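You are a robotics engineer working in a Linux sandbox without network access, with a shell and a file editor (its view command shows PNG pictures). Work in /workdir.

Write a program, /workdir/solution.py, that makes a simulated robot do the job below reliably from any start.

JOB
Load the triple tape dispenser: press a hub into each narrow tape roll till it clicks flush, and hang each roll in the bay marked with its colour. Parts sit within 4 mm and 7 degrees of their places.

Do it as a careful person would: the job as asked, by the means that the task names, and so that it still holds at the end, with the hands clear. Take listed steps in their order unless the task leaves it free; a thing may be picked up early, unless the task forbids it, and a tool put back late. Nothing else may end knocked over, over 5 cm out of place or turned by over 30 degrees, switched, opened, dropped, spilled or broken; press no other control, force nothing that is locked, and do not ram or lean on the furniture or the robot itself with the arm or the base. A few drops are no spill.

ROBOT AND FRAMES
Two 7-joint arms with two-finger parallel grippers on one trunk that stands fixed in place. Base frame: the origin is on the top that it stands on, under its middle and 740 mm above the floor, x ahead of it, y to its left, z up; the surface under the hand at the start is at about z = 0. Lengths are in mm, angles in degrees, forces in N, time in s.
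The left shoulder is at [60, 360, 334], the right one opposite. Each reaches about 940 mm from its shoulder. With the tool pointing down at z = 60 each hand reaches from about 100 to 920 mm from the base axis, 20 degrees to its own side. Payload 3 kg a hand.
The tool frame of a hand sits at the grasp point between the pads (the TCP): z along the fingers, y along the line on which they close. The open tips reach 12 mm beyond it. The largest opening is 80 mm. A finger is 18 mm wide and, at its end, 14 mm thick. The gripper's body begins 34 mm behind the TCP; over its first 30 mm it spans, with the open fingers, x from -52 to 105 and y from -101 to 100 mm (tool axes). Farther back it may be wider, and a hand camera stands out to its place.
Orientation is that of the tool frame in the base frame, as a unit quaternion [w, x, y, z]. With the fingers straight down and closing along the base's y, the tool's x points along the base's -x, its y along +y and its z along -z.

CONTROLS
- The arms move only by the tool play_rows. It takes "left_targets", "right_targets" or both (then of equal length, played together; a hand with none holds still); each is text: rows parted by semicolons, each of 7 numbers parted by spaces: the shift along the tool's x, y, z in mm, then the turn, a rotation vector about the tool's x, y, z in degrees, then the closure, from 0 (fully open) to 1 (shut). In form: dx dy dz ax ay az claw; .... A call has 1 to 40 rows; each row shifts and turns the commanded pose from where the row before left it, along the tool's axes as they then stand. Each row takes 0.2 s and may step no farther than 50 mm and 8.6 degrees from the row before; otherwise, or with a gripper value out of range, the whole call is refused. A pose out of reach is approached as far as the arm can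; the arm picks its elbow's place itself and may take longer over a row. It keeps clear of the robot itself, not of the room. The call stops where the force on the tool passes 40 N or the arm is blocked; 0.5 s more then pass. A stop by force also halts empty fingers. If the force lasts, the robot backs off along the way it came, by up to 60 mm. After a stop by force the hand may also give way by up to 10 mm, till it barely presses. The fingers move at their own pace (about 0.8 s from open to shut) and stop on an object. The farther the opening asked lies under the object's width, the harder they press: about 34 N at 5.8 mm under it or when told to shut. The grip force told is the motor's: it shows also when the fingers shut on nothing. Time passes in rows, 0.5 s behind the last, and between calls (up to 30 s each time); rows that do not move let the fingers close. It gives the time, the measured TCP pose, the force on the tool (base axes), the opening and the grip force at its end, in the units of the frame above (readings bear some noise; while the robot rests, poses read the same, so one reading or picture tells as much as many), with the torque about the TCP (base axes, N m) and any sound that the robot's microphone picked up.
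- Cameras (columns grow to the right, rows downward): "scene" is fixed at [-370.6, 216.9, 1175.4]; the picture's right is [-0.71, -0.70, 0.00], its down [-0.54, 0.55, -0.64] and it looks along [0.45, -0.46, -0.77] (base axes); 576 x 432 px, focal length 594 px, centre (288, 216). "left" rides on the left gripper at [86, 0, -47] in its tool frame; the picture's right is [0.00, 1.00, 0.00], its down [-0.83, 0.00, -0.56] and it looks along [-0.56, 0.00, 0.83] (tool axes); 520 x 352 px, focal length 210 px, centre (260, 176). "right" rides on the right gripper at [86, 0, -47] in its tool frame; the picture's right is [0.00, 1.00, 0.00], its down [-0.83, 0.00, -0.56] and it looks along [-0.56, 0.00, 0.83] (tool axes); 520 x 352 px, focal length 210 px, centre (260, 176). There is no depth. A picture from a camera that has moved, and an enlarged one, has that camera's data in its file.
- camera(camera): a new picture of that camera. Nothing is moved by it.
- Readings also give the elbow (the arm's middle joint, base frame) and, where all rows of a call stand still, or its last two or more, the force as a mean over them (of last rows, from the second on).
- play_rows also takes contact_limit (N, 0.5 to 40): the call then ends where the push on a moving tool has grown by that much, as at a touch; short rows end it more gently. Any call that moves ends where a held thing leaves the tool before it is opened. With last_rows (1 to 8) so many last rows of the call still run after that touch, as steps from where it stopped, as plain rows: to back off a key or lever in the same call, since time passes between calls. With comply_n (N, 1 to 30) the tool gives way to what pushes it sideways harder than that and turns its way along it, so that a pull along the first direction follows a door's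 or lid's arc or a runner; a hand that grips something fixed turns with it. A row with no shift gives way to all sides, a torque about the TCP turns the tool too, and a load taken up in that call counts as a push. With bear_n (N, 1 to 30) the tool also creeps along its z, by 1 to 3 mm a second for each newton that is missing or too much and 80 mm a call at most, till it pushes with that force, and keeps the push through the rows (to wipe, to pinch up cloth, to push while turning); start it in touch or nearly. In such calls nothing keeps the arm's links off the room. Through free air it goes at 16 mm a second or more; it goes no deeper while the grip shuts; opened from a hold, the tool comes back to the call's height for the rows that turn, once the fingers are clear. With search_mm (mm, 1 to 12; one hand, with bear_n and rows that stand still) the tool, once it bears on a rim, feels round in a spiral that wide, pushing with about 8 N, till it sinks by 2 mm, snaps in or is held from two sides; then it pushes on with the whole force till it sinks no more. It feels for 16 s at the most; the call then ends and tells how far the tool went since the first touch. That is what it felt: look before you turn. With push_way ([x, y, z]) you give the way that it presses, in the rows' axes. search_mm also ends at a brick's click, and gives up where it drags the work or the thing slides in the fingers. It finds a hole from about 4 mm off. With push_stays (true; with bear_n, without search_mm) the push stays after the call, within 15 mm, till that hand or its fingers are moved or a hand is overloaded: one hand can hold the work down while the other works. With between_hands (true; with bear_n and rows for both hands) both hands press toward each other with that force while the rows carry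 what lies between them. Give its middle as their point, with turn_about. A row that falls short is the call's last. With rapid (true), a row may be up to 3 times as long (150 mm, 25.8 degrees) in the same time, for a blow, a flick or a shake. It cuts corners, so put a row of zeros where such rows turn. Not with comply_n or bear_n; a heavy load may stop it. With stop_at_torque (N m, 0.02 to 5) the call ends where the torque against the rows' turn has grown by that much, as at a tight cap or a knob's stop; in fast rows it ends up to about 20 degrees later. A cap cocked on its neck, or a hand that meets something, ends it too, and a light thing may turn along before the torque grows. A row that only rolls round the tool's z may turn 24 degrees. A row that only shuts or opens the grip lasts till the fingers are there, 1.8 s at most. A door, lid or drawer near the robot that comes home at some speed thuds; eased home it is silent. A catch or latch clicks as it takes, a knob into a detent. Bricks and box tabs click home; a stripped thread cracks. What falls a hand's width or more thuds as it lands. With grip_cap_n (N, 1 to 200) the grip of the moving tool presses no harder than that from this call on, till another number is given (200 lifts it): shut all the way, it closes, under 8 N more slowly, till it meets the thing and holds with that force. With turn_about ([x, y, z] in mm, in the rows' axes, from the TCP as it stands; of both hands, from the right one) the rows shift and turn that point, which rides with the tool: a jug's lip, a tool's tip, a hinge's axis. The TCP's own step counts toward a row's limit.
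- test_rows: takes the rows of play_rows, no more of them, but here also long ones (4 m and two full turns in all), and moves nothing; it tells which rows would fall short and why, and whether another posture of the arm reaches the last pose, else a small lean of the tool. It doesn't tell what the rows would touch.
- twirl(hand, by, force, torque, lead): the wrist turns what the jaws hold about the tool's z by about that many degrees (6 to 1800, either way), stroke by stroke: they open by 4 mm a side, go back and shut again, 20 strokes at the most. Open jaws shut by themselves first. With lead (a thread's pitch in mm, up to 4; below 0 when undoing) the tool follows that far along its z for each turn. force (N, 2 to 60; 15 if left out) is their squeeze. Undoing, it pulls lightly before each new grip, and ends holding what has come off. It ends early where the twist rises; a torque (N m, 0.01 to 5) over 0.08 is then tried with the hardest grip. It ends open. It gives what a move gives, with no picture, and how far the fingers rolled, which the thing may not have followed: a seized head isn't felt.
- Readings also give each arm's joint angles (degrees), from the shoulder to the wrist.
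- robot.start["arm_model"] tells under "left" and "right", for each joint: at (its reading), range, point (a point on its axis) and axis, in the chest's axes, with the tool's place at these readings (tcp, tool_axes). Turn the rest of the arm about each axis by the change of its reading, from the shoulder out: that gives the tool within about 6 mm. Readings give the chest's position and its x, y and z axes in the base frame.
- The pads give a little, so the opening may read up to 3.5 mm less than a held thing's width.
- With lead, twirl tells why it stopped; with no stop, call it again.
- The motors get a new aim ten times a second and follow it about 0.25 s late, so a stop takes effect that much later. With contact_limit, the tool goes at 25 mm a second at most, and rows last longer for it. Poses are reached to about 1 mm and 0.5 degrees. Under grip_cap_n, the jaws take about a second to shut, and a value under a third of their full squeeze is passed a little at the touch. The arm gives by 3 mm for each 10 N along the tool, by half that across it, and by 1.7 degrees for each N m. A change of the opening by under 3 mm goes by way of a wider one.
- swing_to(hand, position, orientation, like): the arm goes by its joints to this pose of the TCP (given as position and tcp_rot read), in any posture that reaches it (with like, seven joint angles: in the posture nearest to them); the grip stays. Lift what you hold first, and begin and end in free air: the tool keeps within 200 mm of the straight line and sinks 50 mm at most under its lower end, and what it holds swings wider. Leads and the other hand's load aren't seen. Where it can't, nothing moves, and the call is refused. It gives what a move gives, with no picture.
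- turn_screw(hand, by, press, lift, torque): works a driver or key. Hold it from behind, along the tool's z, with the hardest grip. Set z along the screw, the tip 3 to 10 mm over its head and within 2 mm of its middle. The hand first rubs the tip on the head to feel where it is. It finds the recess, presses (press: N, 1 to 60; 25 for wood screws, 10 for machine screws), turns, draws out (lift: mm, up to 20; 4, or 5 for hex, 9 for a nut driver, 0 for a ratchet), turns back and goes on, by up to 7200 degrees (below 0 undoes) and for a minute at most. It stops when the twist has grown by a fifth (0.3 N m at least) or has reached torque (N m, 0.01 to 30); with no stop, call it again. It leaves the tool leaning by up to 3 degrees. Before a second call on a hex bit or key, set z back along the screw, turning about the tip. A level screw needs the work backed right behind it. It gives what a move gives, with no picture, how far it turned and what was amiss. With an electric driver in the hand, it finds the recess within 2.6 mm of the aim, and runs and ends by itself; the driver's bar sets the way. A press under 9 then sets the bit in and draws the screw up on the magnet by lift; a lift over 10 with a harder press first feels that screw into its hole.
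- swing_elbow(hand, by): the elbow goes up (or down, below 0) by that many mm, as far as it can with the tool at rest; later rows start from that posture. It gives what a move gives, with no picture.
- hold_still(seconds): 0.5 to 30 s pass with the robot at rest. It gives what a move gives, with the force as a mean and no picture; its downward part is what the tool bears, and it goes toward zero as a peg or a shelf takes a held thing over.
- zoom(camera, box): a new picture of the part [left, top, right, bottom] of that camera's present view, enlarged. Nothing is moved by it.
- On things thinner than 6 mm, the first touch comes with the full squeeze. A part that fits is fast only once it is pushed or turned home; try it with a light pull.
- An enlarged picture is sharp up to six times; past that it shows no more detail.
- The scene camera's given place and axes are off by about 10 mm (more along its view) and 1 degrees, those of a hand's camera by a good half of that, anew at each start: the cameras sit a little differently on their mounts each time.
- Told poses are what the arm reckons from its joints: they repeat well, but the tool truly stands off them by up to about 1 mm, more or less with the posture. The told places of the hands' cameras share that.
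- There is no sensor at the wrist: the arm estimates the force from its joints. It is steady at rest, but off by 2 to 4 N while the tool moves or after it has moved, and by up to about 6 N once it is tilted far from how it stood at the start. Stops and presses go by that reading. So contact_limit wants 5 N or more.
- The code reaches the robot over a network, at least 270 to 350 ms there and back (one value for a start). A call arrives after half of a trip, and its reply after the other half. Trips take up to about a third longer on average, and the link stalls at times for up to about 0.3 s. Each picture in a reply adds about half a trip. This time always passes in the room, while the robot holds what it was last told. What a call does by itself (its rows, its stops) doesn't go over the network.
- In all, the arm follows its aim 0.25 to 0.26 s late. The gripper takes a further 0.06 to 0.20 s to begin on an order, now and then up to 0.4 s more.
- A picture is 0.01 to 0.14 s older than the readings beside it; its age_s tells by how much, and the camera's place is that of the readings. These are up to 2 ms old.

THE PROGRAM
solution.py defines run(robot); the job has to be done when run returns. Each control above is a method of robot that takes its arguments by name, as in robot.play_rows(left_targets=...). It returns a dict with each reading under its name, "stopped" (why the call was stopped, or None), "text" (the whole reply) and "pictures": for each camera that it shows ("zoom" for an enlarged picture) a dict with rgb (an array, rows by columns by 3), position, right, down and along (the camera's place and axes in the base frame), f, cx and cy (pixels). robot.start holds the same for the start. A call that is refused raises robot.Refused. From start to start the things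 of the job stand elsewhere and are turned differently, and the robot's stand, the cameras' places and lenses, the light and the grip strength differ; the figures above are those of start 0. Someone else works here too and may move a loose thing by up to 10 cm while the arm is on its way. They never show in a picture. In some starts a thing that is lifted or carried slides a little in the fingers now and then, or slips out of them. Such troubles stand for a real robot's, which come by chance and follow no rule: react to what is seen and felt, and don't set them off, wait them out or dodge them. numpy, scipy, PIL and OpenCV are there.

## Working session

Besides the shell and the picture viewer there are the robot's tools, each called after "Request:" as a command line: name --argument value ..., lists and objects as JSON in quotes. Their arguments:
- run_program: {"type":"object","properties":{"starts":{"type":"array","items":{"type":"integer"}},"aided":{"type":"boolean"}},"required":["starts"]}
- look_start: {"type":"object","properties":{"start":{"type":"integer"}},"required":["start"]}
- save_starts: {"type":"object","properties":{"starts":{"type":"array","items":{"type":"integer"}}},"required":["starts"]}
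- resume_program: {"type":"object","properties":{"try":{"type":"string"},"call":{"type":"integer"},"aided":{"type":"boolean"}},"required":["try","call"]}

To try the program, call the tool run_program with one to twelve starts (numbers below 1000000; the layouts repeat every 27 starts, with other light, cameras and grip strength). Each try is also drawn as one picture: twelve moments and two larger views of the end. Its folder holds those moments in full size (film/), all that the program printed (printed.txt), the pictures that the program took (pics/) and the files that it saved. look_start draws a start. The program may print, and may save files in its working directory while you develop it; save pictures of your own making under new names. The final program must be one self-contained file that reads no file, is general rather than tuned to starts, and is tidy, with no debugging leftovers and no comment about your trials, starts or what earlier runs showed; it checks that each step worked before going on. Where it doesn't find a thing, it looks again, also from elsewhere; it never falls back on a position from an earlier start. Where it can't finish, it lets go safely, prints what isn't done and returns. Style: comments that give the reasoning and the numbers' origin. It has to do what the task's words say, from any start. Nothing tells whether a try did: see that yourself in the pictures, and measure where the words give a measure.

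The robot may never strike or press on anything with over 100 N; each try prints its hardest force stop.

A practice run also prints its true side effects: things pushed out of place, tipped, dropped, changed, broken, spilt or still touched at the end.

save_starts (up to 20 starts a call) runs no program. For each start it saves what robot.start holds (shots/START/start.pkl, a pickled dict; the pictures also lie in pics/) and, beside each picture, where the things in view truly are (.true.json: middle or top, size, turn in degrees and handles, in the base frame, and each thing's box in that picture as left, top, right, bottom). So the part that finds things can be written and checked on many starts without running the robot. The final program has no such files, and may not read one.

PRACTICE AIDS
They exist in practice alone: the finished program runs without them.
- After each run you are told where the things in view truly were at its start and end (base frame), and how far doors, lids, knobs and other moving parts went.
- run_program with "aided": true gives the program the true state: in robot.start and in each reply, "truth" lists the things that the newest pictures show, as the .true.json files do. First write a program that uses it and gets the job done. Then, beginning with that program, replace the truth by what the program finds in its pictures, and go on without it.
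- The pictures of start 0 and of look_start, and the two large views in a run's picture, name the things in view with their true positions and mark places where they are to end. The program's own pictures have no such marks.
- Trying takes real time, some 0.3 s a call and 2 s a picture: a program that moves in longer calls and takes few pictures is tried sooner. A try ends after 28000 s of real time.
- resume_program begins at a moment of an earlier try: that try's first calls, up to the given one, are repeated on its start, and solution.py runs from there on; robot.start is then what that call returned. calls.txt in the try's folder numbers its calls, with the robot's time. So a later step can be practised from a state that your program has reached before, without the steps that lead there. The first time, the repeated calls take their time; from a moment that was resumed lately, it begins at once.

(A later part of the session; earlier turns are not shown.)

```bash
cd /workdir && cat src/b_vision.py && cat src/z_debug.py
```

```text
# ------------------------------------------------------------------------------------ vision

# Hue range and least saturation after white balance. Wood lies at a hue of 29 to 37, and its
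# light turns the green tape olive.
HUES = {"red": (-15, 14, 0.25), "green": (80, 165, 0.25), "yellow": (35.5, 52, 0.35),
        "blue": (215, 245, 0.3), "wood": (22, 40, 0.15)}


class View:
    """A picture of the right hand's camera, with its geometry and its colour contrasts."""

    def __init__(self, picture, tcp, opening):
        self.told = Pose(picture["position"],
                         np.c_[picture["right"], picture["down"], picture["along"]])
        self.eye, self.tool = self.told, tcp
        self.f = picture["f"]
        self.centre = np.array([picture["cx"], picture["cy"]]) - 0.5
        self.opening = opening
        # What hides the things behind it: rolls and hubs as (pose, radius), and the dispenser.
        self.blockers, self.dispenser = [], None

        # Bench, walls and robot are grey, which gives the white balance.
        rgb = cv2.GaussianBlur(picture["rgb"].astype(np.float32), (0, 0), 0.7)
        grey = rgb[(np.ptp(rgb, axis=2) < 0.22 * rgb.max(2)) & (rgb.max(2) > 35)]
        if len(grey) > 500:
            rgb /= np.median(grey / grey.mean(1, keepdims=True), axis=0)
        hue, saturation, value = cv2.split(cv2.cvtColor(rgb, cv2.COLOR_RGB2HSV))
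        hue = (hue + 60) % 360 - 60
        self.mask = {name: np.float32((hue > low) & (hue < high) & (saturation > least))
                     for name, (low, high, least) in HUES.items()}
        # Pale yellow counts for less: it may be the tape in glare, but also the wood.
        self.mask["yellow"] *= np.where(hue + 20 * saturation > 48, 1, 0.3)
        self.mask["grey"] = np.float32(saturation < 0.12)
        self.mask["dark"] = np.float32(value < 0.55 * np.median(value)) * (1 - self.mask["blue"])
        self.value = value / 120

        # Each contrast is high on its part and lower on what borders it. They are scaled so
        # that a clear edge steps by 0.1 or more. Glare makes the yellow tape as pale as the
        # wood, so its contrast is a plain difference, which added white leaves as it is.
        # It also greys a hub's rim; squaring keeps the rim's outer edge the stronger one.
        r, g, b = cv2.split(rgb)

        # A pure ratio would let the colour bleed into deep shade. Without the floor, the edge of
        # a roll of the opposite colour would be the stronger one. Green is set against the mix
        # of red and blue that leaves the dispenser and the yellow tape at zero.
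        def excess(one, other):
            return (1.6 * (one - other) / (one + other + 150)).clip(-0.03)

        self.contrast = {"red": excess(r, g), "green": excess(g, 0.75 * r + 0.25 * b),
                         "yellow": (np.minimum(r, g) - 0.3 * r - 0.7 * b) / 80,
                         "dark": -self.value ** 2 / np.median(self.value),
                         "light": rgb.min(2) / 120, "warm": (np.maximum(r, g) - b) / 120,
                         "cold": (b - r) / 120}
        for images, colour in itertools.product((self.mask, self.contrast), BAY_X):
            # Closing wipes out the print on the tape, whose edges would mislead the fits.
            images[colour] = cv2.morphologyEx(images[colour], cv2.MORPH_CLOSE, annulus(0, 4.3, 1))

    def correct(self, mount, offset, to_tool):
        """Puts the camera and the tool where the calibration says they are."""
        self.eye = (self.told + -offset) @ Pose(mount[:3], rot(mount[3:]))
        self.tool = (self.told + -offset) @ to_tool

    def pixel(self, points):
        d = self.eye.local(points)
        return self.centre + self.f * d[..., :2] / np.maximum(d[..., 2:], 1)

    def ground(self, pixels, z):
        """The points at height z that these pixels show."""
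        d = (np.asarray(pixels) - self.centre) / self.f @ self.eye.R[:, :2].T + self.eye.axis
        return self.eye.p + d * (z - self.eye.p[2]) / np.minimum(d[..., 2:], -1e-3)

    def shows(self, points):
        """Which points lie in the picture, and not behind the hand or a blocker."""
        seen = (abs(self.pixel(points) - self.centre) < self.centre - 3).all(-1)
        seen &= ~behind_hand(self.tool.local(self.eye.p), self.tool.local(points), self.opening)
        for pose, radius in self.blockers:
            seen &= ~behind_drum(pose.local(self.eye.p), pose.local(points), radius + 2)
        if self.dispenser:
            for ahead in (2, 20, 40, 70):
                sight = points + ahead * unit(self.eye.p - points)
                seen &= to_dispenser(self.dispenser.local(sight)) > 2
        return seen

    def past(self, blockers, dispenser=None):
        """The same view, less what these things hide."""
        view = copy.copy(self)
        view.blockers, view.dispenser = blockers, dispenser
        return view

    def moved(self, tool, opening):
        """The view's geometry as it would be with the tool at another pose."""
        view = copy.copy(self)
        view.tool, view.eye = tool, tool @ self.tool.inverse() @ self.eye
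        view.opening = opening
        return view

    def plan(self, image, z, step):
        """The image as seen from straight above: points at height z, values, visibility."""
        # Beyond 55 degrees from the vertical, parts are too foreshortened to be known.
        reach = 1.45 * (self.eye.p[2] - z)
        x, y = np.mgrid[-reach:reach:step, -reach:reach:step]
        points = np.dstack([x + self.eye.p[0], y + self.eye.p[1], np.full_like(x, z)])
        return points, sample(image, self.pixel(points)), np.float32(self.shows(points))


def behind_hand(eye, points, opening):
    """Which points (tool frame) the fingers or the gripper's body hide from the eye."""
    hidden = np.zeros(points.shape[:-1], bool)
    ray = points - eye
    for side in (10.0, -10.0):  # the lines of sight are cut with both sides of the fingers
        share = (side - eye[0]) / np.minimum(ray[..., 0], -1e-6)
        y, z = abs(eye[1] + share * ray[..., 1]) - opening / 2, eye[2] + share * ray[..., 2]
        finger = (z < 14) & (y > -1) & (y < 17 + np.clip(3 - z, 0, 25))
        hidden |= (share < 1) & (finger | (z < -28))
    return hidden


def behind_drum(eye, points, radius):
    """Which points a roll or hub hides from the eye, all in its own frame."""
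    ray = points - eye + 1e-6
    cuts = (np.array([-HALF - 1, HALF + 1]) - eye[2]) / ray[..., 2:]
    first, last = np.maximum(cuts.min(-1), 0), np.minimum(cuts.max(-1), 1)
    nearest = np.clip(-(ray[..., :2] @ eye[:2]) / norm(ray[..., :2]) ** 2, first, last)
    return (first < last) & (norm(eye[:2] + nearest[..., None] * ray[..., :2]) < radius)


def sample(image, pixels):
    pixels = np.float32(np.clip(pixels, -9, 9999))
    rows = pixels if pixels.ndim == 3 else pixels[None]
    values = cv2.remap(image, rows[..., 0], rows[..., 1], cv2.INTER_CUBIC,
                       borderMode=cv2.BORDER_REPLICATE)
    return values.reshape(pixels.shape[:-1])


def annulus(inner, outer, step):
    n = int(outer / step)
    radius = step * np.hypot(*np.mgrid[-n:n + 1, -n:n + 1])
    return np.uint8((radius >= inner) & (radius <= outer))


def mean_in(values, kernel):
    return cv2.filter2D(values, -1, np.float32(kernel) / kernel.sum())


def peaks(points, score, least, spacing, most):
    found = []
    while len(found) < most and score.max() > least:
        found.append(points[np.unravel_index(score.argmax(), score.shape)])
        score = np.where(apart(points, found[-1]) < spacing, least, score)
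    return found


# An outline is a list of edges in a part's own frame, as seen from an eye in that frame. An
# edge is (contrast, points, directions along it, directions in which the contrast falls).

def circle(contrast, radius, z, falls=1, n=48):
    out = spokes(n)
    return contrast, out * radius + z * Z, np.cross(Z, out), out * falls


def silhouette(contrast, eye, rim):
    """The outline of a chamfered drum: the rims between a visible and a hidden surface."""
    radius, side = rim[1]
    upper = np.array([(0, rim[0][1]), *rim])
    profile = np.r_[upper, upper[::-1] * [1, -1]]
    out = spokes(64)
    normals = [dr * Z - dz * out for dr, dz in unit(np.diff(profile, axis=0))]
    edges = []
    for (r, z), above, below in zip(profile[1:], normals, normals[1:]):
        points = out * r + z * Z
        keep = (above * (eye - points)).sum(1) * (below * (eye - points)).sum(1) < 0
        edges.append((contrast, points[keep], np.cross(Z, out[keep]), (above + below)[keep]))
    if norm(eye[:2]) > max(1.2 * radius, 0.6 * abs(eye[2])):  # the side's two limbs show
        for turn in np.degrees(np.arccos(radius / norm(eye[:2]))) * np.array([1, -1]):
            limb = rot((bearing(eye) + turn) * Z)[:, 0]
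            for z in (side - 1.5, 1.5 - side):  # beside the tape's print
                edges.append(line(contrast, radius * limb + z * Z, 0.8 * Z, limb, 4))
    return edges


def roll_outline(colour):
    def outline(eye):
        edges = silhouette(colour, eye, ROLL_RIM)
        if abs(eye[2]) - HALF > 0.3 * norm(eye):  # the face is seen well enough
            edges.append(circle(colour, TAPE_R, np.sign(eye[2]) * HALF, falls=-1, n=64))
        return edges
    return outline


def pin_outline(eye):
    return [circle("light", PIN_R, np.sign(eye[2]) * PIN_HALF, n=20)]


def hub_outline(eye):
    return silhouette("dark", eye, HUB_RIM) + pin_outline(eye)


def hole_outline(eye):
    return [circle("cold", HOLE_R, 0.0, n=32)]


def board_outline(eye):
    contrast, points, along, falls = hole_outline(eye)[0]
    edges = [(contrast, points + hole, along, falls) for hole in HOLES]
    across, lengthwise = BOARD_HALF[0] * X, BOARD_HALF[1] * Y
    for side in (1, -1):
        edges.append(line("cold", BOARD_Z * Z + side * across, 0.9 * lengthwise, -side * X, 24))
        edges.append(line("cold", BOARD_Z * Z + side * lengthwise, 0.9 * across, -side * Y, 24))
    return edges


def line(contrast, middle, half, falls, n=8):
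    points = middle + np.linspace(-1, 1, n)[:, None] * half
    return contrast, points, np.tile(unit(half), (n, 1)), np.tile(falls, (n, 1))


def marks_outline(eye):
    edges = []
    for x, side in itertools.product(BAY_X.values(), (1, -1)):
        middle = np.array([x, MARK_Y, MARK_Z])
        across, along = MARK_HALF[0] * X, MARK_HALF[1] * Y
        edges.append(line("warm", middle + side * across, 0.7 * along, side * X))
        edges.append(line("warm", middle + side * along, 0.7 * across, side * Y))
    return edges


def sheet_outline(eye):
    sides = [line("light", side * SHEET_HALF * Y + 100 * UP_SHEET, 90 * UP_SHEET, side * Y, 20)
             for side in (1, -1)]
    return [line("light", 0 * Z, 200 * Y, -UP_SHEET, 40), *sides]


def find_edges(view, pose, outline, reach):
    """Seeks the steepest fall of contrast within reach (pixels) across each outline point.

    Gives the visible points, their edges' pixels, the normals there and which were found.
    """
    steps = np.arange(-reach - 1, reach + 1.01, 0.5)
    parts = [(np.zeros((0, 3)), np.zeros((0, 2)), np.zeros((0, 2)), np.zeros(0, bool))]
    for contrast, points, along, falls in outline(pose.local(view.eye.p)):
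        seen = view.shows(pose(points))
        if not seen.any():
            continue
        points, along, falls = points[seen], along[seen], falls[seen]
        pixels = view.pixel(pose(points))
        normal = unit(view.pixel(pose(points + 0.1 * along)) - pixels)[:, ::-1] * [-1, 1]
        outward = view.pixel(pose(points + 0.1 * falls)) - pixels
        normal *= np.sign((outward * normal).sum(1))[:, None]
        profile = sample(view.contrast[contrast],
                         pixels[:, None] + normal[:, None] * steps[:, None])
        fall = profile[:, :-2] - profile[:, 2:]
        k = fall[:, 1:-1].argmax(1) + 1
        before, peak, after = (fall[np.arange(len(k)), k + i] for i in (-1, 0, 1))
        found = (peak > 0.015) & (peak >= before) & (peak >= after)
        vertex = 0.25 * (before - after) / np.minimum(before - 2 * peak + after, -1e-6)
        parts.append((points, pixels + normal * (steps[k + 1] + vertex)[:, None], normal, found))
    return [np.concatenate(column) for column in zip(*parts)]


# How far a fit may move a part from its first guess: shifts along and turns about its axes.
FLAT = np.array([50, 50, 0, 0, 0, 0])
FLAT_TURN = np.array([50, 50, 0, 0, 0, 20])
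ON_EDGE = np.array([0, 50, 50, 20, 0, 0])
FREE = np.array([50, 50, 5, 10, 10, 0])


def fit(views, guess, outline, freedom, reaches=(6, 4, 2.5, 1.5)):
    """Lays a part's outline onto the edges in the views.

    Gives its pose, and the share of its visible outline within a pixel or 0.7 mm of an edge.
    """
    def moved(x):
        return guess @ Pose((x * freedom)[:3], rot((x * freedom)[3:]))

    def misses(x):
        pose = moved(x)
        return np.concatenate([((view.pixel(pose(points)) - pixels) * normal).sum(1)[found]
                               for view, (points, pixels, normal, found) in zip(views, edges)])

    def tamed(x):  # Cauchy's loss for the edges, so that false ones count for little
        miss = misses(x) / (reach / 4)
        return np.r_[np.sign(miss) * np.sqrt(np.log1p(miss ** 2)) * reach / 4, 0.3 * x]

    x, visible = np.zeros(6), 0
    for reach in reaches:
        edges = [find_edges(view, moved(x), outline, reach) for view in views]
        if sum(edge[3].sum() for edge in edges) < 15:
            return guess, 0.0
        # An outline that slides into hiding must not gain by it.
        visible = max(0.9 * visible, sum(len(edge[3]) for edge in edges))
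        x = least_squares(tamed, x, max_nfev=15).x
    pixel = min(norm(view.eye.p - guess.p) / view.f for view in views)
    return moved(x), (abs(misses(x)) < max(1, 0.7 / pixel)).sum() / visible


def share_of(view, colour, points):
    """The share of the visible points that have this colour."""
    points = points[view.shows(points)]
    return sample(view.mask[colour], view.pixel(points)).mean() if len(points) else 0.0


def lying_roll(view, colour):
    """The pose of this roll if it lies on a face in the view: a coloured ring of its size."""
    step = 3.0
    points, values, seen = view.plan(view.contrast[colour], BOARD_Z + 2 * HALF, step)
    values = np.maximum(values, 0) * seen

    def level(inner, outer):
        kernel = annulus(inner, outer, step)
        return mean_in(values, kernel) / np.maximum(mean_in(seen, kernel), 0.6)

    # The ring has to stand out from the bore inside it and from the bench around it.
    score = level(TAPE_R + 2, ROLL_R - 2) - np.maximum(level(24, 36), level(64, 72))
    for top in peaks(points, score, 0.03, 40, 3):
        pose, support = fit([view], Pose(top - HALF * Z), roll_outline(colour), FREE)
        face = pose(spokes(36) * (TAPE_R + ROLL_R) / 2 + HALF * Z)
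        if support > 0.65 and view.shows(face).mean() > 0.6 and share_of(view, colour, face) > 0.4:
            return pose
    return None


def standing_hubs(view):
    """The hubs that show their pin's end: a light dot of 10 mm amid a black disc."""
    step = 1.5
    points, light, seen = view.plan(view.contrast["light"], PIN_TOP, step)
    value = sample(view.value, view.pixel(points))
    dot = mean_in(light, annulus(0, 3.5, step))
    around = cv2.dilate(cv2.blur(value, (3, 3)), annulus(12, 17, step))
    hubs = []
    for top in peaks(points, seen * dot / (around + 0.08), 1.15, 30, 8):
        pose, support = fit([view], Pose(top - PIN_HALF * Z), hub_outline, FREE, (5, 3, 2, 1.5))
        if support > 0.65 and view.shows(pose(spokes(24) * HUB_R)).mean() > 0.6:
            hubs.append(pose)
    return hubs


def surface(colour):
    """Points on what a roll or hub has of its colour, and their normals times their area."""
    radius, rings = (HUB_R, [(15, 16), (30, 14)]) if colour == "dark" else (ROLL_R, [(48, 12)])
    out = spokes(24)
    patches = [(radius * out + z * Z, 8 * radius * out) for z in (-9, 0, 9)]
    patches += [(r * out + side * HALF * Z, 0 * out + side * width * r * Z)
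                for r, width in rings for side in (1, -1)]
    return [np.concatenate(column) for column in zip(*patches)]


def any_pose(views, colour, middle):
    """The pose near middle in which a part covers the most of its colour and the least else.

    This finds parts that stand on edge or lean on something. It draws random poses, and then
    ever closer ones round the best.
    """
    points, normals = surface(colour)
    # Blue counts for little, as the dispenser may be in front.
    masks = [2 * view.mask[colour] - 1 + 0.6 * view.mask["blue"] for view in views]
    # A pin shows as a gap in the dark, and tells which way a hub is tipped.
    pins = [cv2.blur(cv2.morphologyEx(view.mask["dark"], cv2.MORPH_BLACKHAT, annulus(0, 8.3, 1))
                     * (1 - view.mask["blue"]), (5, 5)) for view in views]
    random = np.random.default_rng(0)
    places, axles = middle[None], np.zeros((1, 3))
    for spread in (25, 12, 8, 5, 3, 2):
        parents = random.integers(len(places), size=900 if spread > 10 else 300)
        places = places[parents] + random.normal(0, spread, (len(parents), 3))
        axles = unit(axles[parents] + random.normal(0, spread / 50, places.shape))
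        across = unit(np.cross(axles, Z))
        axes = np.stack([across, np.cross(axles, across), axles], axis=1)
        spots, areas = points @ axes + places[:, None], normals @ axes
        score = 0
        for view, mask, pin in zip(views, masks, pins):
            facing = np.sign(((view.eye.p - places) * axles).sum(1, keepdims=True))
            for end in (PIN_HALF, PIN_HALF - 7):  # together worth a third of a hub's face
                score += 2500 * sample(pin, view.pixel(places + end * facing * axles))
            sight = (view.eye.p - spots) / norm(view.eye.p - middle)
            size = (areas * sight).sum(-1).clip(0) / norm(sight) ** 3
            score += (size * sample(mask, view.pixel(spots)) * view.past([]).shows(spots)).sum(1)
        best = np.argsort(-score * (spots[..., 2].min(1) > -8))[:25]
        places, axles = places[best], axles[best]
    return Pose(places[0], frame(axles[0] * np.sign(axles[0, 2]), X + Y / 3))


def colour_clouds(views, colour, vacant):
    """The middles of the places where all views that show them see this colour."""
    points = np.moveaxis(np.mgrid[-80:740:9, -1060:560:9, 10:140:14], 0, -1).astype(float)
    flat = points.reshape(len(points), -1, 3)
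    seen = np.array([view.past([]).shows(flat) & (unit(view.eye.p - flat)[..., 2] > 0.6)
                     for view in views])
    hits = (seen * [sample(view.mask[colour], view.pixel(flat)) > 0.5 for view in views]).sum(0)
    cloud = (hits >= min(2, len(views))) & (hits > 0.7 * seen.sum(0))
    cloud[cloud] = vacant(flat[cloud])
    return peaks(points, uniform_filter(np.float32(cloud).reshape(points.shape[:3]), (9, 9, 5)),
                 0.02, 70, 4)


def roll_board(views):
    """The roll board's pose: where its shape covers the most wood and the least bench."""
    step = 5.0
    x, y = np.mgrid[-100:700:step, -1000:500:step]
    points = np.dstack([x, y, np.full_like(x, BOARD_Z)])
    votes, weights = np.zeros_like(x), np.zeros_like(x)
    for view in views:
        pixels = view.pixel(points)
        weight = view.shows(points) * (unit(view.eye.p - points)[..., 2] > 0.55)
        votes += weight * (sample(view.mask["wood"], pixels) - sample(view.mask["grey"], pixels))
        weights += weight
    votes = np.float32(votes / np.maximum(weights, 1))
    u, v = step * np.mgrid[-37:38, -37:38]
    best = (0.0, None)
    for yaw in range(0, 360, 3):
        local = np.dstack([u, v, 0 * u]) @ rot(yaw * Z)
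        shape = np.float32((abs(local[..., :2]) < BOARD_HALF).all(-1))
        # The holes count fourfold, as they alone tell the board from its half turn.
        shape[apart(local[:, :, None], HOLES).min(-1) < HOLE_R] = -4
        score = cv2.filter2D(votes, -1, shape / (shape > 0).sum(), borderType=cv2.BORDER_CONSTANT)
        if score.max() > best[0]:
            middle = points[np.unravel_index(score.argmax(), score.shape)]
            best = (score.max(), Pose(middle - BOARD_Z * Z, rot(yaw * Z)))
    if best[0] < 0.3:
        return None
    pose, support = fit(views, best[1], board_outline, FLAT_TURN)
    return pose if support > 0.5 else None


def colour_marks(view, colour):
    """The middles of patches of a mark's size that are framed in blue."""
    count, labels, stats, _ = cv2.connectedComponentsWithStats(np.uint8(view.mask[colour] > 0))
    for label in range(1, count):
        if 25 < stats[label, cv2.CC_STAT_AREA] < 9000:
            patch = np.uint8(labels == label)
            border = cv2.dilate(patch, np.ones((11, 11))) > cv2.dilate(patch, np.ones((5, 5)))
            points = view.ground(np.argwhere(patch)[:, ::-1], MARK_Z)
            middle, size, _ = cv2.minAreaRect(np.float32(points[:, :2]))
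            fits = 22 < max(size) < 38 and 13 < min(size) < 29  # a mark is 31 by 21
            if fits and view.mask["blue"][border].mean() > 0.3:
                yield np.array([*middle, 0.0])


def dispenser_in(view):
    """The dispenser's pose, from two or three of its marks. The leaflet's are half the size."""
    marks = [(x, mark) for colour, x in BAY_X.items() for mark in colour_marks(view, colour)]
    for (x, one), (next_x, other) in itertools.combinations(marks, 2):
        if next_x > x and abs(norm(other - one) / (next_x - x) - 1) < 0.12:
            guess = Pose(one, frame(Z, other - one)) @ Pose([-x, -MARK_Y, 0])
            # The height is left free at first, as the camera may not be calibrated yet.
            pose, support = fit([view], guess, marks_outline, FLAT_TURN + [0, 0, 20, 0, 0, 0])
            if support > 0.8 and abs(pose.p[2]) < 25:
                return pose
    return None


def leaflet_behind(views, dispenser):
    """The leaflet's pose: roughly from the two blue pictures in its lower row, then its edges."""
    y, up, _ = grid(range(-205, 85, 10), range(5, 140, 10), [0]).T
    points = y[:, None] * Y + up[:, None] * UP_SHEET
    pictures = (abs(y) < 55) & (abs(up - 70) < 40) | (abs(y + 136) < 39) & (abs(up - 67) < 54)
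    corners = dispenser(grid([-85, 85], [-110, 110], [0, 100]))
    masks = [cv2.fillConvexPoly(np.pad(view.mask["blue"][1:-1, 1:-1], 1),
                                cv2.convexHull(np.int32(view.pixel(corners))), 0) for view in views]

    def score(pose):
        return sum(sample(mask, view.pixel(pose(points))) @ (pictures - 0.5)
                   for view, mask in zip(views, masks))

    places = grid(range(420, 560, 15), dispenser.p[1] + np.arange(-210, 211, 15), [0])
    pose, support = fit([view.past([], dispenser) for view in views],
                        max(map(Pose, places), key=score), sheet_outline, FLAT_TURN, (12, 8, 4, 2))
    return pose if support > 0.5 else None


def dispenser_has_moved(view, pose):
    """Whether the view shows bare bench where the dispenser was, or its blue beside that place."""
    inside = pose(grid([-60, 0, 60], [-88, -45, 0, 45, 88], [25]))
    bare = sample(view.mask["grey"] * (1 - view.mask["dark"]), view.pixel(inside)) > 0.5
    blue = cv2.erode(view.mask["blue"] * (view.contrast["cold"] > 0.12), np.ones((5, 5)))
    lines = view.ground(np.argwhere(blue[::6, ::6])[:, None, ::-1] * 6,
                        np.arange(0.0, 100, 10)[:, None])
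    gap = to_dispenser(pose.local(lines)).min(-1)
    stray = (gap > 15) & (gap < 110) & (lines[:, 0, 0] < 440)  # farther back is the leaflet's blue
    return stray.sum() > 12 or (bare & view.shows(inside)).sum() > 3


# ---- development logging
import pickle, time, traceback, sys, builtins
np.set_printoptions(precision=1, suppress=True, linewidth=200)
LOGF = globals().get('LOGF', 'log.txt')
def log(*a, **k):
    with open(LOGF, 'a') as f: builtins.print(*a, file=f, **k)
def print(*a): builtins.print(*a); log('PRINT', *a)
def _fmt(a):
    if isinstance(a, Part) and a.pose is None: return a.name
    if isinstance(a, Part): return f'{a.colour or "hub"}{a.pose.p}t{a.pose.tilt:.1f}'
    if isinstance(a, Pose): return f'P{a.p}t{a.tilt:.1f}'
    if isinstance(a, Grip): return _fmt(a.pose)
    if isinstance(a, (list, tuple)): return '[' + ','.join(map(_fmt, a)) + ']'
    if isinstance(a, View): return 'V'
    if isinstance(a, dict): return '{}'
    if isinstance(a, float): return f'{a:.2f}'
    return str(a)
class Spy:
    def __init__(s, r):
        s.r = r; s.start = r.start; s.Refused = r.Refused; s.rec = [('start', {}, r.start)]; s.T = {}; s.cpu = time.process_time()
    def __getattr__(s, n):
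        def call(**k):
            cpu = time.process_time() - s.cpu
            try: r = getattr(s.r, n)(**k)
            except s.Refused as e:
                s.rec.append((n, k, str(e))); log('REFUSED', n, e); raise
            s.rec.append((n, k, r))
            h = 'left' if 'left_targets' in k or k.get('hand') == 'left' else 'right'
            if h + '_position' in r:
                ex = [l[:150] for l in r['text'].split('\n') if not l.startswith(('time', 'left', 'right', 'chest', 'stops so', 'hardest', 'head'))]
                log(f'   {len(s.rec)-1} {sys._getframe(2).f_code.co_name} {n[:4]} {h[0]} t{r["time"]} cpu{cpu:.1f}', r[h + '_position'], 'F', np.round(r[h + '_contact_force']).astype(int).tolist(), 'op', r[h + '_opening'], 'q', np.round(r[h + '_joint angles']).astype(int).tolist(), ex or '')
            else:
                log(f'   {len(s.rec)-1} {n}')
                for t in r.get('truth') or []:
                    if 'leaflet' in t['name'] or not ('tape' in t['name'] or 'hub' in t['name']): continue
                    key = (t['name'], tuple(t['centre']), t['tilt'])
                    if key not in s.T: s.T[key] = 1; log('      TRUE', t['name'], t['centre'], t['yaw'], t['tilt'])
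            s.cpu = time.process_time()
            return r
        return call
def _trace(cls, names):
    for n in names:
        if not hasattr(cls, n): continue
        def wrap(f, n=n):
            def g(self, *a, **k):
                log('>', n, *map(_fmt, a)); r = f(self, *a, **k)
                log('<', n, *[_fmt(x) for x in a if isinstance(x, Part)], '=', _fmt(r), 'grip', _fmt(self.grip))
                if n == 'survey': log('  BENCH', _fmt(self.bench.parts()), _fmt(self.bench.dispenser), _fmt(self.bench.board), _fmt(self.bench.leaflet), self.bench.pressed)
                return r
            return g
        setattr(cls, n, wrap(getattr(cls, n)))
_trace(Job, 'survey gather search grasp put press push_home check_grip hang let_go'.split())
_fit = fit
def fit(views, guess, outline, *a, **k):
    r = _fit(views, guess, outline, *a, **k); f = sys._getframe(1); c = f.f_code.co_name
    if c == 'settle': c = f.f_back.f_code.co_name
    if hasattr(Job, c) and c not in ('gather','locate_dispenser') and (c!='hanging' or r[1]>0.4): log('      fit', c, len(views), outline.__name__, _fmt(r))
    return r
_cal = calibrate
def calibrate(v):
    r = _cal(v); log('CAL', np.round(r[0], 2).tolist(), r[1], 'TOOL', np.round(np.r_[r[2].p, rotvec(r[2].R)], 3).tolist()); return r
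_run = run
def run(robot):
    spy = Spy(robot)
    try: _run(spy)
    except Exception as e: log(*[f'  TB {f.name}:{f.lineno} {f.line}' for f in traceback.extract_tb(e.__traceback__) if f.name!='g'], sep='\n'); print('CRASH', repr(e))
    if LOGF == 'log.txt': pickle.dump(spy.rec, open('rec.pkl', 'wb'))
```

```bash
cd /workdir && ls; ls dev; cat dev/t_plan.py dev/plans.sh dev/slips.py dev/sum.py dev/lg.sh dev/ed.py
```

```text
build.sh
dev
pics
runs
shots
solution.py
src
src_v1
src_v2
src_v3
src_v4
src_v5
src_v6
src_v7
start0
a.png
b.png
cal.pkl
collect012.py
core.py
data.py
drop.py
drop2.py
drop3.py
drop4.py
ed.py
geo.py
ik.pkl
ikdata.py
ikfit.py
kin.py
lg.sh
lib0.py
m0.png
m1.png
m2.png
mkroll.py
mksearch.py
mont.py
ob.pkl
p0.py
plans.sh
res114.py
res76.py
rolls.pkl
rp.py
search.pkl
slips.py
stands.py
sum.py
survey.py
t.py
t_ba.py
t_bias.py
t_cal.py
t_cal2.py
t_con.py
t_det.py
t_edge.py
t_gather.py
t_hang.py
t_held.py
t_hub.py
t_land.py
t_leaf.py
t_marks.py
t_moved.py
t_orth.py
t_plan.py
t_search.py
t_search2.py
t_up.py
t_wood.py
t_wood2.py
t_yel.py
truth.py
up.pkl
"""runs the step logic and the travel logic on true layouts with a simulated arm"""
import sys,time,re;sys.path.insert(0,'/workdir/dev')
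from truth import *
from core import *
import core
np.set_printoptions(precision=0,suppress=True,linewidth=200)
def layout(s):
    T=truth(s)
    for f in glob.glob('/workdir/runs/02*/rec.pkl') if s in (4,10,11,23) else []:
        if int(f.split('start')[-1].split('/')[0])%27==s:
            for n,k,r in pickle.load(open(f,'rb'))[:28]:
                for t in r.get('truth') or []:
                    if not any(u['name']==t['name'] and np.linalg.norm(np.subtract(u['centre'],t['centre']))<5 for u in T):T.append(t)
            break
    return T
def mk(s):
    b=Bench();L=None
    for t in layout(s):
        P=Pose(t['centre'],rot(t['yaw']*Z));n=t['name']
        if 'disp' in n:b.move_dispenser(P+-46*Z)
        elif 'narrow' in n:b.add(Part(P,n.split()[1]))
        elif n=='tape hub':b.hubs.append(Part(P))
        elif n=='tape roll board':b.board=P+-6*Z
        elif 'loading leaflet' in n:L=P+-133*Z;b.leaflet=Pose(t['centre'],rot((t['yaw']+90)*Z))@Pose([-94,0,-133])
    return b,L
def real(b,L,pts):
    l=L.local(pts)
    leaf=np.maximum.reduce([abs(l[:,0])-210,(-96+0.5*l[:,2]-l[:,1])*0.89,l[:,2]-265]).min()
    y=pts[:,1]-b.dispenser.p[1];rol=np.maximum.reduce([349-y,abs(pts[:,0]-275)-110,pts[:,2]-41]).min()
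    return min(leaf,rol)
class FakeArm:
    def __init__(s,j):
        s.j=j;s.pose=Pose([340,j.bench.dispenser.p[1]+60,320],down(bearing(np.array([280,j.bench.dispenser.p[1]+420]))+180,30));s.joints=posture(s.pose);s.opening=80
        s.sw=0;s.gap=(99,'');s.elbow=99;s.lim=0;s.dev=0
    def check(s,p,strict):
        j=s.j;pts=p(HAND)
        if strict:
            pts=np.r_[pts,p(finger_points(s.opening))]
            if j.held:pts=np.r_[pts,(p@j.grip.pose)(drum_points(j.held.radius))]
        s.gap=min(s.gap,(min(real(j.bench,j.L,pts),j.bench.gap(pts,[j.held]) if strict else 99),f'{len(j.o)}{strict}'))
    def go(s,*poses,step=40,strict='w'):
        for p in poses:
            s.joints=follow(s.joints,p);s.pose=p;s.check(p,strict);s.elbow=min(s.elbow,s.j.bench.elbow_room(s.joints));s.lim=max(s.lim,abs(s.joints.clip(LOWEST-3,HIGHEST+3)-s.joints).max())
    def swing(s,pose,q):
        s.sw+=1
        for t in np.linspace(0,1,7):p=chain(s.joints+(q-s.joints)*t)[-1];s.check(p,'s');s.dev=max(s.dev,norm(p.p-pose.p))
        s.joints=q
    def jaws(s,o):s.opening=o
VIEW=None
class Fake(Job):
    def __init__(s,b,L):
        global VIEW
        s.bench=b;s.asides=0;s.L=L;s.held=s.grip=None;s.o=[];s.arm=FakeArm(s);s.robot=type('R',(),{'Refused':KeyError})
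        if VIEW is None:
            import rp;VIEW=rp.load('020_start0')[1](156)
        s.view=VIEW
    def look(s):return s.view
    def take(s,part,grip):
        c,t=s.bench.best_hold(part.pose,grip,part);a=s.arm;a.jaws(grip.opening);s.look_at(part.pose(drum_points(part.radius+8)),above(t,100))
        s.travel(above(t,up=way_out(t,grip)));a.go(t+30*way_out(t,grip),t,t+30*Z,above(t),strict='');a.jaws(grip.width);s.held,s.grip=part,grip;s.c=c;s.t=t.tilt
    def put(s,place,k='c'):
        c,t=s.bench.best_hold(place,s.grip,s.held if k!='p' else s.roll);a=s.arm
        if k=='p':s.look_at(place(drum_points(62)),above(t,120))
        if k=='h':s.look_at(s.bench.dispenser(grid(range(-75,76,25),[MARK_Y-18,MARK_Y+18],[MARK_Z])),above(t,115))
        s.travel(above(t) if k!='h' else t+110*Z);out=way_out(t,s.grip);a.go(t+30*Z,t,t+30*out,above(t,up=out),strict='');s.held.pose=t@s.grip.pose
        if k=='c':k='s' if place.tilt>45 else 'c' if s.bench.seated(s.held) else 'A'
        if k=='s' and place.p[2]<60:k='B'
        s.o.append(f'{k}{(s.held.colour or "h")[0]}{s.t:.0f}'+(f'({s.c:.0f},{c:.0f})' if max(c,s.c)>35 else ''));s.held=s.grip=None
    def press(s,hub,roll,grip):
        s.take(hub,grip);s.roll=roll;s.put(roll.pose,'p');s.bench.hubs.remove(hub);s.bench.filled.add(roll.colour);s.bench.pressed.add(roll.colour)
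    def hang(s,roll):s.grip=s.grip._replace(opening=BAY_OPENING);s.put(s.bench.bay(roll.colour),'h')
def play(b,L,name):
    j=Fake(b,L);t0=time.time();a=j.arm
    try:
        while b.unhung() and len(j.o)<20:j.step()
    except Setback as e:j.o.append(str(e))
    print(name,f'{time.time()-t0:.0f}s sw{a.sw} dev{a.dev:.0f} gap{a.gap[0]:.0f}@{a.gap[1]} elbow{a.elbow:.0f} lim{a.lim:.0f}',*j.o,flush=True)
if __name__=='__main__':
  for s in map(int,sys.argv[1:]) if sys.argv[1:] else range(27):
    b,L=mk(s)
    if not b.board or b.missing():print(s,'incomplete',[p.name for p in b.missing()],b.board is None);continue
    play(b,L,s)
export OMP_NUM_THREADS=1 OPENBLAS_NUM_THREADS=1; cd /workdir
timeout 560 python dev/t_plan.py $(seq 0 2 26) > /tmp/p0.txt 2>&1 &
timeout 560 python dev/t_plan.py $(seq 1 2 26) > /tmp/p1.txt 2>&1; wait; cat /tmp/p0.txt /tmp/p1.txt | sort -n | sed 's/ [cps][rgyh][0-9]*\b\( \|$\)/\1/g; s/ [cps][rgyh][0-9]*\( \|$\)/\1/g; s/ h[rgy][01]*\b//g'
import glob,re,sys
for d in sorted(glob.glob('/workdir/runs/0[1-9]*_start*')):
    if d.split('/')[-1][:3] in ('025','026','028') or int(d.split('/')[-1][:3])<int(sys.argv[1]): continue
    try:L=open(d+'/log.txt').read().split('\n')
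    except: continue
    g=None;step=None;slip=None;prev=None
    for l in L:
        if l.startswith('< grasp'): g=l;step='lift';slip=None
        if l.startswith(('> put','> press','> hang')) and not slip: step=l.split()[1]
        if l.startswith(('< put','< press','< hang')): g=None
        m=re.match(r'   (\d+) (\w+) \w+ r t([\d.]+) cpu\S+ (\[.*?\]) F .*? op ([\d.-]+)',l)
        if m and g and not slip and float(m.group(5))<3: slip=(m.group(1),m.group(2),prev,m.group(4),step)
        if m:prev=m.group(4)
        if 'BENCH' in l and slip:
            name=re.match(r'< grasp (\w+)',g).group(1)
            print(d.split('/')[-1],re.sub(' +',' ',g[8:].split(' =')[0]),'grip',g.split('t')[-1],*slip,'->',re.sub(' +',' ',' '.join(re.findall(name+r'\[.*?\]t[\d.]+',l))));slip=g=None
"""summary of runs: python dev/sum.py 019"""
import sys,glob,pickle,re,numpy as np
for d in sorted(glob.glob(f'/workdir/runs/{sys.argv[1]}_*'),key=lambda d:int(d.split('start')[-1])):
    try:L=open(d+'/log.txt').read().split('\n');R=pickle.load(open(d+'/rec.pkl','rb'))
    except Exception as e:print(d,e);continue
    steps=''.join({'survey':'S','put':'c','press':'p','hang':'h','let_go':'!'}.get(l.split()[1],'') for l in L if l.startswith('> '))
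    print(d.split('/')[-1],int(d.split('start')[-1])%27,steps,'elbow',min(r['right_elbow'][1] for n,k,r in R if isinstance(r,dict) and 'right_elbow' in r))
    call=0
    for l in L:
        m=re.match(r'   (\d+) ',l)
        if m:call=m.group(1)
        if l.startswith(('PRINT','REFUSED','  TB')) or 'leant' in l or ('heard' in l and 'snap' not in l):print('    ',call,re.sub(' +',' ',l)[:210])
#!/bin/bash
# usage: lg.sh run from-pattern nlines
sed -n "/$2/,\$p" /workdir/runs/$1/log.txt | sed 's/ cpu[0-9.]*//; s/ play//; s/  */ /g; s/, /,/g; s/\[ /[/g' | cut -c1-190 | head -${3:-60}
def edit(p,*pairs):
    p='/workdir/src/'+p;s=open(p).read()
    for a,b in pairs:
        assert a in s,(p,a)
        s=s.replace(a,b)
    open(p,'w').write(s)
def between(p,a,b,new):
    p='/workdir/src/'+p;s=open(p).read();i=s.index(a);j=s.index(b,i) if b else len(s);open(p,'w').write(s[:i]+new+s[j:])
```

```bash
cd /workdir && python dev/slips.py 19 | cut -c1-230 | grep -E "hang|t9[0]|t8[0-9]" | tail -60
```

```text
022_start42 red[ 351.7 -688.4 66. ]t90.0 grip 89.8 255 feel [400.6, -328.3, 231.7] [401.7, -328.4, 173.9] hang -> red[ 400.5 -328.5 71.1]t89.6
022_start46 red[ 364.3 -130.7 66. ]t90.0 grip 89.7 176 jaws [396.5, 32.7, 255.8] [396.5, 32.6, 255.7] hang -> red[ 334.8 -148.2 66. ]t90.0
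022_start47 yellow[ 335.5 -158.7 66. ]t90.0 grip 89.9 348 go [335.2, -159.0, 117.1] [334.9, -159.7, 167.2] lift -> yellow[ 332.9 -159.1 66. ]t90.0
022_start50 red[ 332.3 -616.6 66. ]t90.0 grip 89.9 185 jaws [373.4, -405.3, 264.9] [373.4, -405.3, 264.8] hang -> red[ 449.6 -334.3 46. ]t42.4
023_start114 green[ 360.2 -268.8 66. ]t90.0 grip 90.0 167 go [368.8, -264.9, 117.2] [371.4, -264.8, 166.7] lift -> green[ 668.8 -240.5 21. ]t0.0
023_start126 green[ 402.6 -303.6 66. ]t90.0 grip 90.0 256 go [401.8, -303.6, 167.1] [359.5, -122.2, 266.9] hang -> green[ 471. -175.6 24. ]t0.0
024_start114 green[ 417.6 -410.1 54. ]t90.0 grip 89.8 35 go [416.7, -410.5, 155.5] [427.3, -373.7, 261.7] hang -> green[ 515.5 -390.4 47.4]t5.1
027_start223 yellow[ 324.5 -633.2 66. ]t90.0 grip 89.9 251 go [324.8, -633.0, 116.8] [324.3, -633.1, 166.7] lift -> yellow[ 633.3 -639.8 54. ]t90.0
027_start226 red[ 423.1 -604.8 66. ]t90.0 grip 89.7 242 go [422.7, -604.3, 167.5] [406.3, -293.0, 266.5] hang -> red[ 574.8 -527.7 21. ]t0.0
027_start226 green[ 312.2 -655.6 66. ]t90.0 grip 89.9 274 go [311.8, -655.5, 117.1] [311.4, -655.0, 167.4] lift -> green[ 304.6 -663.5 66. ]t90.0
027_start227 green[ 267.2 -702.1 66. ]t90.0 grip 89.8 193 go [267.6, -702.2, 117.1] [267.3, -702.1, 167.3] lift -> green[ 273.1 -701.5 66. ]t90.0
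027_start227 yellow[ 330.6 -571. 66. ]t90.0 grip 89.9 250 go [330.5, -571.0, 167.1] [349.5, -510.4, 262.1] hang -> yellow[ 332.2 -571.8 66. ]t90.0
027_start228 red[ 418.4 -395.9 66. ]t90.0 grip 89.9 143 go [419.5, -395.6, 117.1] [418.7, -395.4, 167.3] lift -> red[ 543.1 -482.3 21. ]t0.0
027_start228 green[ 418.7 -396.4 66. ]t90.0 grip 89.9 223 feel [241.3, -66.4, 231.4] [243.3, -65.3, 136.1] hang -> green[243.8 -65.6 68.6]t90.0
029_start143 yellow[302.7 92.8 66. ]t90.0 grip 89.9 284 jaws [339.7, -364.3, 65.9] [339.6, -364.4, 65.9] put -> yellow[ 349.1 -364.3 47.6]t29.1
029_start150 red[ 354.7 -687.8 66. ]t90.0 grip 89.9 222 feel [400.2, -328.3, 231.3] [402.1, -328.9, 209.1] hang -> red[ 402. -329. 70.]t89.9
029_start161 green[ 423.4 -272.2 66. ]t90.0 grip 89.8 248 go [423.6, -272.3, 117.3] [423.4, -272.2, 167.9] lift -> green[ 422.4 -269.5 66. ]t90.0
029_start161 yellow[ 419.8 -271.5 66. ]t90.0 grip 89.6 304 go [420.3, -271.1, 117.5] [420.4, -271.4, 166.9] lift -> yellow[ 333.4 -495. 54. ]t90.0
030_start301 red[ 369.4 -625. 66. ]t90.0 grip 89.9 212 go [369.0, -624.8, 167.1] [390.6, -563.6, 262.0] hang -> red[ 320.1 -568.5 33. ]t0.0
030_start309 yellow[ 435.8 -373.2 66. ]t90.0 grip 89.8 226 go [435.4, -373.9, 167.7] [440.4, -336.3, 260.7] hang -> yellow[ 437. -376.1 66. ]t90.0
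031_start81 hub[ 477. -427.7 21. ]t0.0 grip 9.9 104 go [477.0, -427.5, 39.3] [480.0, -427.3, 89.0] lift -> hub[ 476.4 -427.5 21. ]t0.0 hub[ 127.9 -136.5 21. ]t0.0 hub[ 451.7 -171.7 24. ]t0.0
032_start312 red[ 355. -692. 66.]t90.0 grip 90.0 214 go [354.4, -692.3, 166.3] [407.1, -487.4, 265.6] hang -> red[ 431.9 -520.4 21. ]t0.0
032_start312 green[ 164.1 -719.8 66. ]t90.0 grip 90.0 276 go [164.1, -719.0, 166.9] [303.6, -599.2, 264.1] hang -> green[ 133.2 -758.8 21.9]t6.7
032_start312 yellow[ 297.7 -633.4 66. ]t90.0 grip 89.9 372 go [297.6, -633.6, 117.7] [297.7, -633.1, 167.5] lift -> yellow[ 301.6 -626.7 66. ]t90.0
032_start315 red[ 419.6 -282.5 66. ]t90.0 grip 90.0 148 go [419.2, -282.5, 167.6] [419.2, -282.6, 167.9] hang -> red[ 416. -282.5 66. ]t90.0
032_start318 yellow[ 282.7 -669.7 66. ]t90.0 grip 89.7 233 go [283.0, -670.1, 167.9] [346.3, -610.6, 209.7] hang -> yellow[ 377.2 -546.1 51.9]t60.9
032_start320 red[ 331.1 -613.8 66. ]t90.0 grip 90.0 150 go [331.2, -614.1, 167.6] [370.5, -508.6, 262.6] hang -> red[ 337.4 -609. 66. ]t90.0
032_start321 green[ 245.3 -709.7 66. ]t90.0 grip 89.9 190 go [244.3, -710.8, 166.5] [369.2, -384.5, 260.3] hang -> green[ 539.4 -903.8 54. ]t90.0
032_start322 red[ 427.6 -264. 66. ]t90.0 grip 89.7 141 go [427.5, -263.6, 167.8] [422.0, -85.6, 265.9] hang -> red[479.4 -2.6 24.1]t11.7
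```

```bash
cd /workdir && dev/lg.sh 032_start322 '^   141 ' 130 | grep -v "camera$" | cut -c1-170
```

```text
 141 go r t330.9 [422.0,-85.6,265.9] F [0,-1,-1] op 0.0 q [17,-12,20,142,5,49,0] ['heard: thud','stopped in row 14 (right hand): the held thing left the tool; the command
PRINT Setback: the right hand did not get there (stopped in row 14 (right hand): the held thing left the tool; the commanded pose is now the measured one)
> let_go
 142 g hold r t332.7 [422.5,-86.3,266.0] F [0,-1,1] op 0.0 q [17,-12,20,142,5,49,0] 
 143 jaws r t334.1 [422.5,-86.3,266.0] F [0,-1,1] op 8.0 q [17,-12,20,142,5,49,0] 
< let_go = None grip None
> survey [] 30
 144 go r t336.0 [384.8,62.6,320.5] F [0,0,0] op 8.0 q [28,19,28,95,-7,98,6] 
 145 jaws r t337.7 [384.5,62.6,320.1] F [1,0,0] op 79.4 q [28,19,28,95,-6,98,6] 
 147 go r t341.6 [361.0,-205.8,320.1] F [1,3,0] op 79.4 q [12,-17,14,136,3,90,-4] 
 149 go r t346.3 [362.7,112.4,319.6] F [0,1,0] op 79.4 q [22,10,28,111,25,73,63] 
> gather {} [red[427.6 -264. 66. ]t90.0,green[256.6 -281. 24. ]t0.0,yellow[297.6 -147.2 24. ]t0.0]
< gather = [] grip None
< survey = None grip None
 BENCH [red[479.4 -2.6 24.1]t11.7,green[257.6 -281.6 24. ]t0.0,yellow[298.4 -147.2 24. ]t0.0] P[318.9 31.4 0. ]t0.0 P[335.4 -232.2 0. ]t0.0 P[526.3 25.2 0. ]t0.0 {'green'
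> grasp green[257.6 -281.6 24. ]t0.0 P[-14.5 0. 14.5]t45.0
 151 jaws r t355.5 [362.8,112.1,319.3] F [-1,0,-1] op 27.5 q [22,10,28,111,25,72,63] 
 152 go r t359.8 [318.5,-245.3,149.2] F [1,2,1] op 27.5 q [10,3,16,146,-4,76,-2] 
 fit find 1 outline [P[258. -281. 24.4]t0.8,1.00]
 fit find 1 outline [P[257.9 -281. 24. ]t0.0,1.00]
 154 go r t362.1 [266.7,-276.5,89.7] F [0,1,1] op 27.5 q [9,6,15,157,-6,62,0] 
 fit grasp 2 outline [P[257.8 -281.1 23.9]t0.7,1.00]
 fit grasp 2 outline [P[257.8 -281.1 24. ]t0.0,1.00]
 fit grasp 1 outline [P[257.8 -281.2 23.9]t0.3,1.00]
 156 feel r t365.8 [258.0,-281.2,45.1] F [2,0,1] op 27.5 q [9,14,14,157,-10,54,3] 
 157 jaws r t367.3 [257.9,-281.2,44.7] F [2,1,2] op 8.6 q [9,14,14,157,-10,54,3] 
< grasp green[257.8 -281.1 24. ]t0.0 = None grip P[-14.6 0.1 14.7]t44.8
 158 go r t369.1 [267.1,-275.3,90.3] F [2,1,-2] op 8.6 q [9,6,15,157,-6,62,0] 
> put P[420.1 -277.3 66. ]t90.0
 159 go r t375.4 [370.9,-288.7,159.3] F [-1,3,-1] op 8.6 q [32,-20,-29,168,16,34,-112] 
 160 travel swin r t377.2 [371.1,-288.6,159.2] F [-1,2,1] op 8.6 q [9,-18,-1,167,31,37,-122] 
 161 go r t380.5 [442.6,-299.9,111.2] F [-1,0,1] op 8.8 q [7,17,-10,135,33,70,-162] 
> check_grip V
 fit check_grip 1 outline [P[427. -284.5 109.6]t85.0,0.92]
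< check_grip = None grip P[-14.4 -0. 16.3]t39.6
 163 feel r t384.2 [434.3,-291.6,65.7] F [0,1,-2] op 8.8 q [5,25,-8,132,37,70,-166] 
 164 jaws r t385.7 [434.3,-291.6,65.8] F [1,1,0] op 27.9 q [5,25,-8,132,37,70,-166] 
 165 go r t387.1 [467.8,-324.4,75.6] F [-3,3,0] op 27.9 q [2,28,-10,125,34,75,-166] 
< put = None grip None
> grasp green[419. -276.1 66.4]t89.8 P[0. 0. 51.3]t90.0
 166 jaws r t388.8 [467.6,-324.2,75.4] F [-2,3,0] op 50.0 q [2,28,-10,125,34,75,-166] 
 167 go r t392.9 [418.9,-276.2,253.2] F [2,0,0] op 50.0 q [-6,-27,20,157,11,49,-40] 
 fit find 1 outline [P[418.4 -273.8 63.9]t89.7,1.00]
 fit find 1 outline [P[418.1 -274.5 66. ]t90.0,0.92]
 169 go r t395.1 [417.7,-274.0,166.7] F [-2,0,2] op 50.0 q [-7,-14,23,162,10,31,-39] 
 fit grasp 2 outline [P[418.2 -273.9 64.6]t89.8,0.97]
 fit grasp 2 outline [P[417.9 -274.7 66. ]t90.0,0.91]
 fit grasp 1 outline [P[418.2 -274.4 64.9]t89.8,0.94]
 171 feel r t399.0 [418.4,-273.9,118.0] F [-1,2,2] op 50.0 q [-9,-3,23,162,5,21,-35] 
 172 jaws r t400.9 [418.3,-273.8,118.0] F [-1,1,2] op 23.7 q [-9,-3,23,162,5,21,-35] 
< grasp green[417.9 -274.7 66. ]t90.0 = None grip P[1. -0.9 52. ]t89.4
 173 go r t402.8 [418.2,-274.1,167.8] F [1,-1,0] op 23.7 q [-6,-14,22,161,10,32,-39] 
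> hang green[417.9 -274.7 66. ]t90.0
 174 go r t405.2 [454.0,-187.1,262.7] F [1,0,-1] op 23.7 q [-4,-17,27,146,11,49,-18] 
 175 travel swin r t407.1 [454.1,-187.2,262.7] F [-1,-1,2] op 23.7 q [23,-15,1,146,1,48,-11] 
 176 go r t409.7 [318.6,-3.1,271.0] F [1,0,0] op 23.7 q [31,-15,23,144,8,50,45] 
 178 go r t411.7 [354.3,33.2,232.4] F [-1,0,1] op 23.7 q [29,-2,24,137,2,44,50] 
> check_grip V
 fit check_grip 1 outline [P[353.8 33.6 180.2]t89.5,0.90]
< check_grip = None grip P[0.7 -0.1 52.8]t89.7
 180 feel r t417.6 [354.0,33.2,124.6] F [0,0,1] op 23.7 q [30,12,22,140,-9,29,57] 
 181 jaws r t418.8 [354.2,33.1,124.9] F [1,-1,2] op 30.7 q [30,12,22,140,-9,29,57] 
 182 go r t420.3 [354.2,32.4,174.8] F [1,0,2] op 30.7 q [29,5,24,139,-3,36,53] 
 fit hanging 1 outline [P[352.8 32.6 70.5]t89.9,0.71]
< hang green[352.8 32.6 70.5]t89.9 = None grip None
> grasp yellow[298.4 -147.2 24. ]t0.0 P[-14.5 0. 14.5]t45.0
 184 jaws r t429.3 [354.2,32.5,174.6] F [-2,0,2] op 27.7 q [29,5,24,139,-3,36,53] 
 185 go r t431.7 [358.6,-183.2,150.6] F [0,0,-1] op 27.7 q [8,4,7,145,33,68,23] 
 fit find 1 outline [P[298.5 -147.5 23.7]t0.6,0.94]
 fit find 1 outline [P[298.5 -147.5 24. ]t0.0,0.93]
 187 go r t434.0 [307.8,-151.8,90.3] F [0,1,2] op 27.7 q [12,10,12,151,41,56,20] 
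 fit grasp 2 outline [P[298.6 -147.5 23.5]t1.3,0.91]
 fit grasp 2 outline [P[298.5 -147.5 24. ]t0.0,0.87]
 fit grasp 1 outline [P[298.6 -147.7 23.8]t0.2,0.86]
 189 feel r t437.7 [298.9,-147.7,44.5] F [1,0,1] op 27.7 q [13,18,12,150,44,50,16] 
 190 jaws r t439.2 [298.9,-147.7,44.5] F [1,0,2] op 8.6 q [13,18,12,150,44,50,16] 
< grasp yellow[298.5 -147.5 24. ]t0.0 = None grip P[-14.2 -0. 14.8]t44.9
 191 go r t441.1 [308.4,-153.5,90.2] F [0,2,-1] op 8.6 q [12,10,12,151,40,57,20] 
> put P[333.7 -161.8 66. ]t90.0
 192 go r t448.1 [362.2,-173.8,112.4] F [-1,1,-1] op 8.6 q [31,13,-12,141,33,68,-164] 
> check_grip V
 fit check_grip 1 outline [P[343.1 -165.9 110.7]t86.6,0.86]
< check_grip = None grip P[-14.4 -0.1 15.5]t41.5
 194 feel r t452.1 [352.9,-169.8,66.5] F [0,1,0] op 8.6 q [32,22,-12,139,37,67,-168] ["stopped in row 11 (right hand): the force on the tool changed by as much as was ask
 195 jaws r t453.4 [353.0,-169.8,66.4] F [1,1,0] op 27.7 q [32,22,-12,139,37,67,-168] 
 196 go r t454.8 [395.4,-186.9,76.3] F [-1,0,0] op 27.7 q [29,24,-14,132,34,72,-168] 
< put = None grip None
> grasp yellow[333.5 -161.7 66.9]t89.9 P[0. 0. 51.3]t90.0
 197 jaws r t456.3 [395.6,-187.0,76.3] F [-1,2,0] op 49.8 q [29,24,-14,132,34,72,-168] 
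 198 go r t460.5 [341.5,-156.7,253.2] F [0,-1,0] op 49.8 q [16,-32,22,160,14,50,-42] 
 fit find 1 outline [P[331.2 -160.2 65.6]t89.8,0.92]
 fit find 1 outline [P[331. -160.3 66. ]t90.0,0.96]
 200 go r t462.6 [330.9,-159.4,167.1] F [0,-1,1] op 49.8 q [16,-19,24,166,15,33,-43] 
 fit grasp 2 outline [P[331.1 -160.2 65.8]t89.7,0.95]
 fit grasp 2 outline [P[330.9 -160.3 66. ]t90.0,0.96]
 fit grasp 1 outline [P[330.8 -160.3 66.1]t89.9,0.99]
 202 feel r t466.4 [330.8,-159.8,117.1] F [-1,2,1] op 49.8 q [13,-8,26,168,11,20,-40] 
 203 jaws r t467.9 [330.9,-159.7,117.0] F [1,1,3] op 23.7 q [13,-8,26,168,10,20,-39] 
< grasp yellow[330.9 -160.3 66. ]t90.0 = None grip P[0.7 0. 51. ]t89.8
 204 go r t469.7 [329.9,-160.3,166.9] F [1,1,-3] op 23.7 q [16,-20,24,167,15,32,-42] 
> hang yellow[330.9 -160.3 66. ]t90.0
 205 go r t472.5 [393.5,-69.8,262.6] F [0,0,1] op 23.7 q [13,-14,28,144,9,49,-18] 
 206 travel swin r t474.3 [393.5,-69.7,262.4] F [1,1,0] op 23.7 q [39,-13,2,144,1,48,-12] 
 207 go r t477.0 [320.8,18.6,271.2] F [0,0,0] op 23.7 q [40,-11,15,140,4,50,49] 
 209 go r t479.0 [356.6,-17.9,231.2] F [-1,1,0] op 23.7 q [37,-8,13,144,2,44,45] 
> check_grip V
 fit check_grip 1 outline [P[355.5 -17.4 174.6]t90.0,0.93]
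< check_grip = None grip P[1.3 0.7 56.9]t89.6
 211 feel r t484.7 [356.1,-17.2,128.8] F [1,0,0] op 23.7 q [36,6,13,146,-4,28,50] 
 212 jaws r t486.0 [356.2,-17.2,128.9] F [0,0,2] op 30.7 q [36,6,13,146,-4,28,50] 
 213 go r t487.4 [356.7,-17.2,179.3] F [0,0,0] op 30.7 q [36,-1,14,146,0,36,47] 
```

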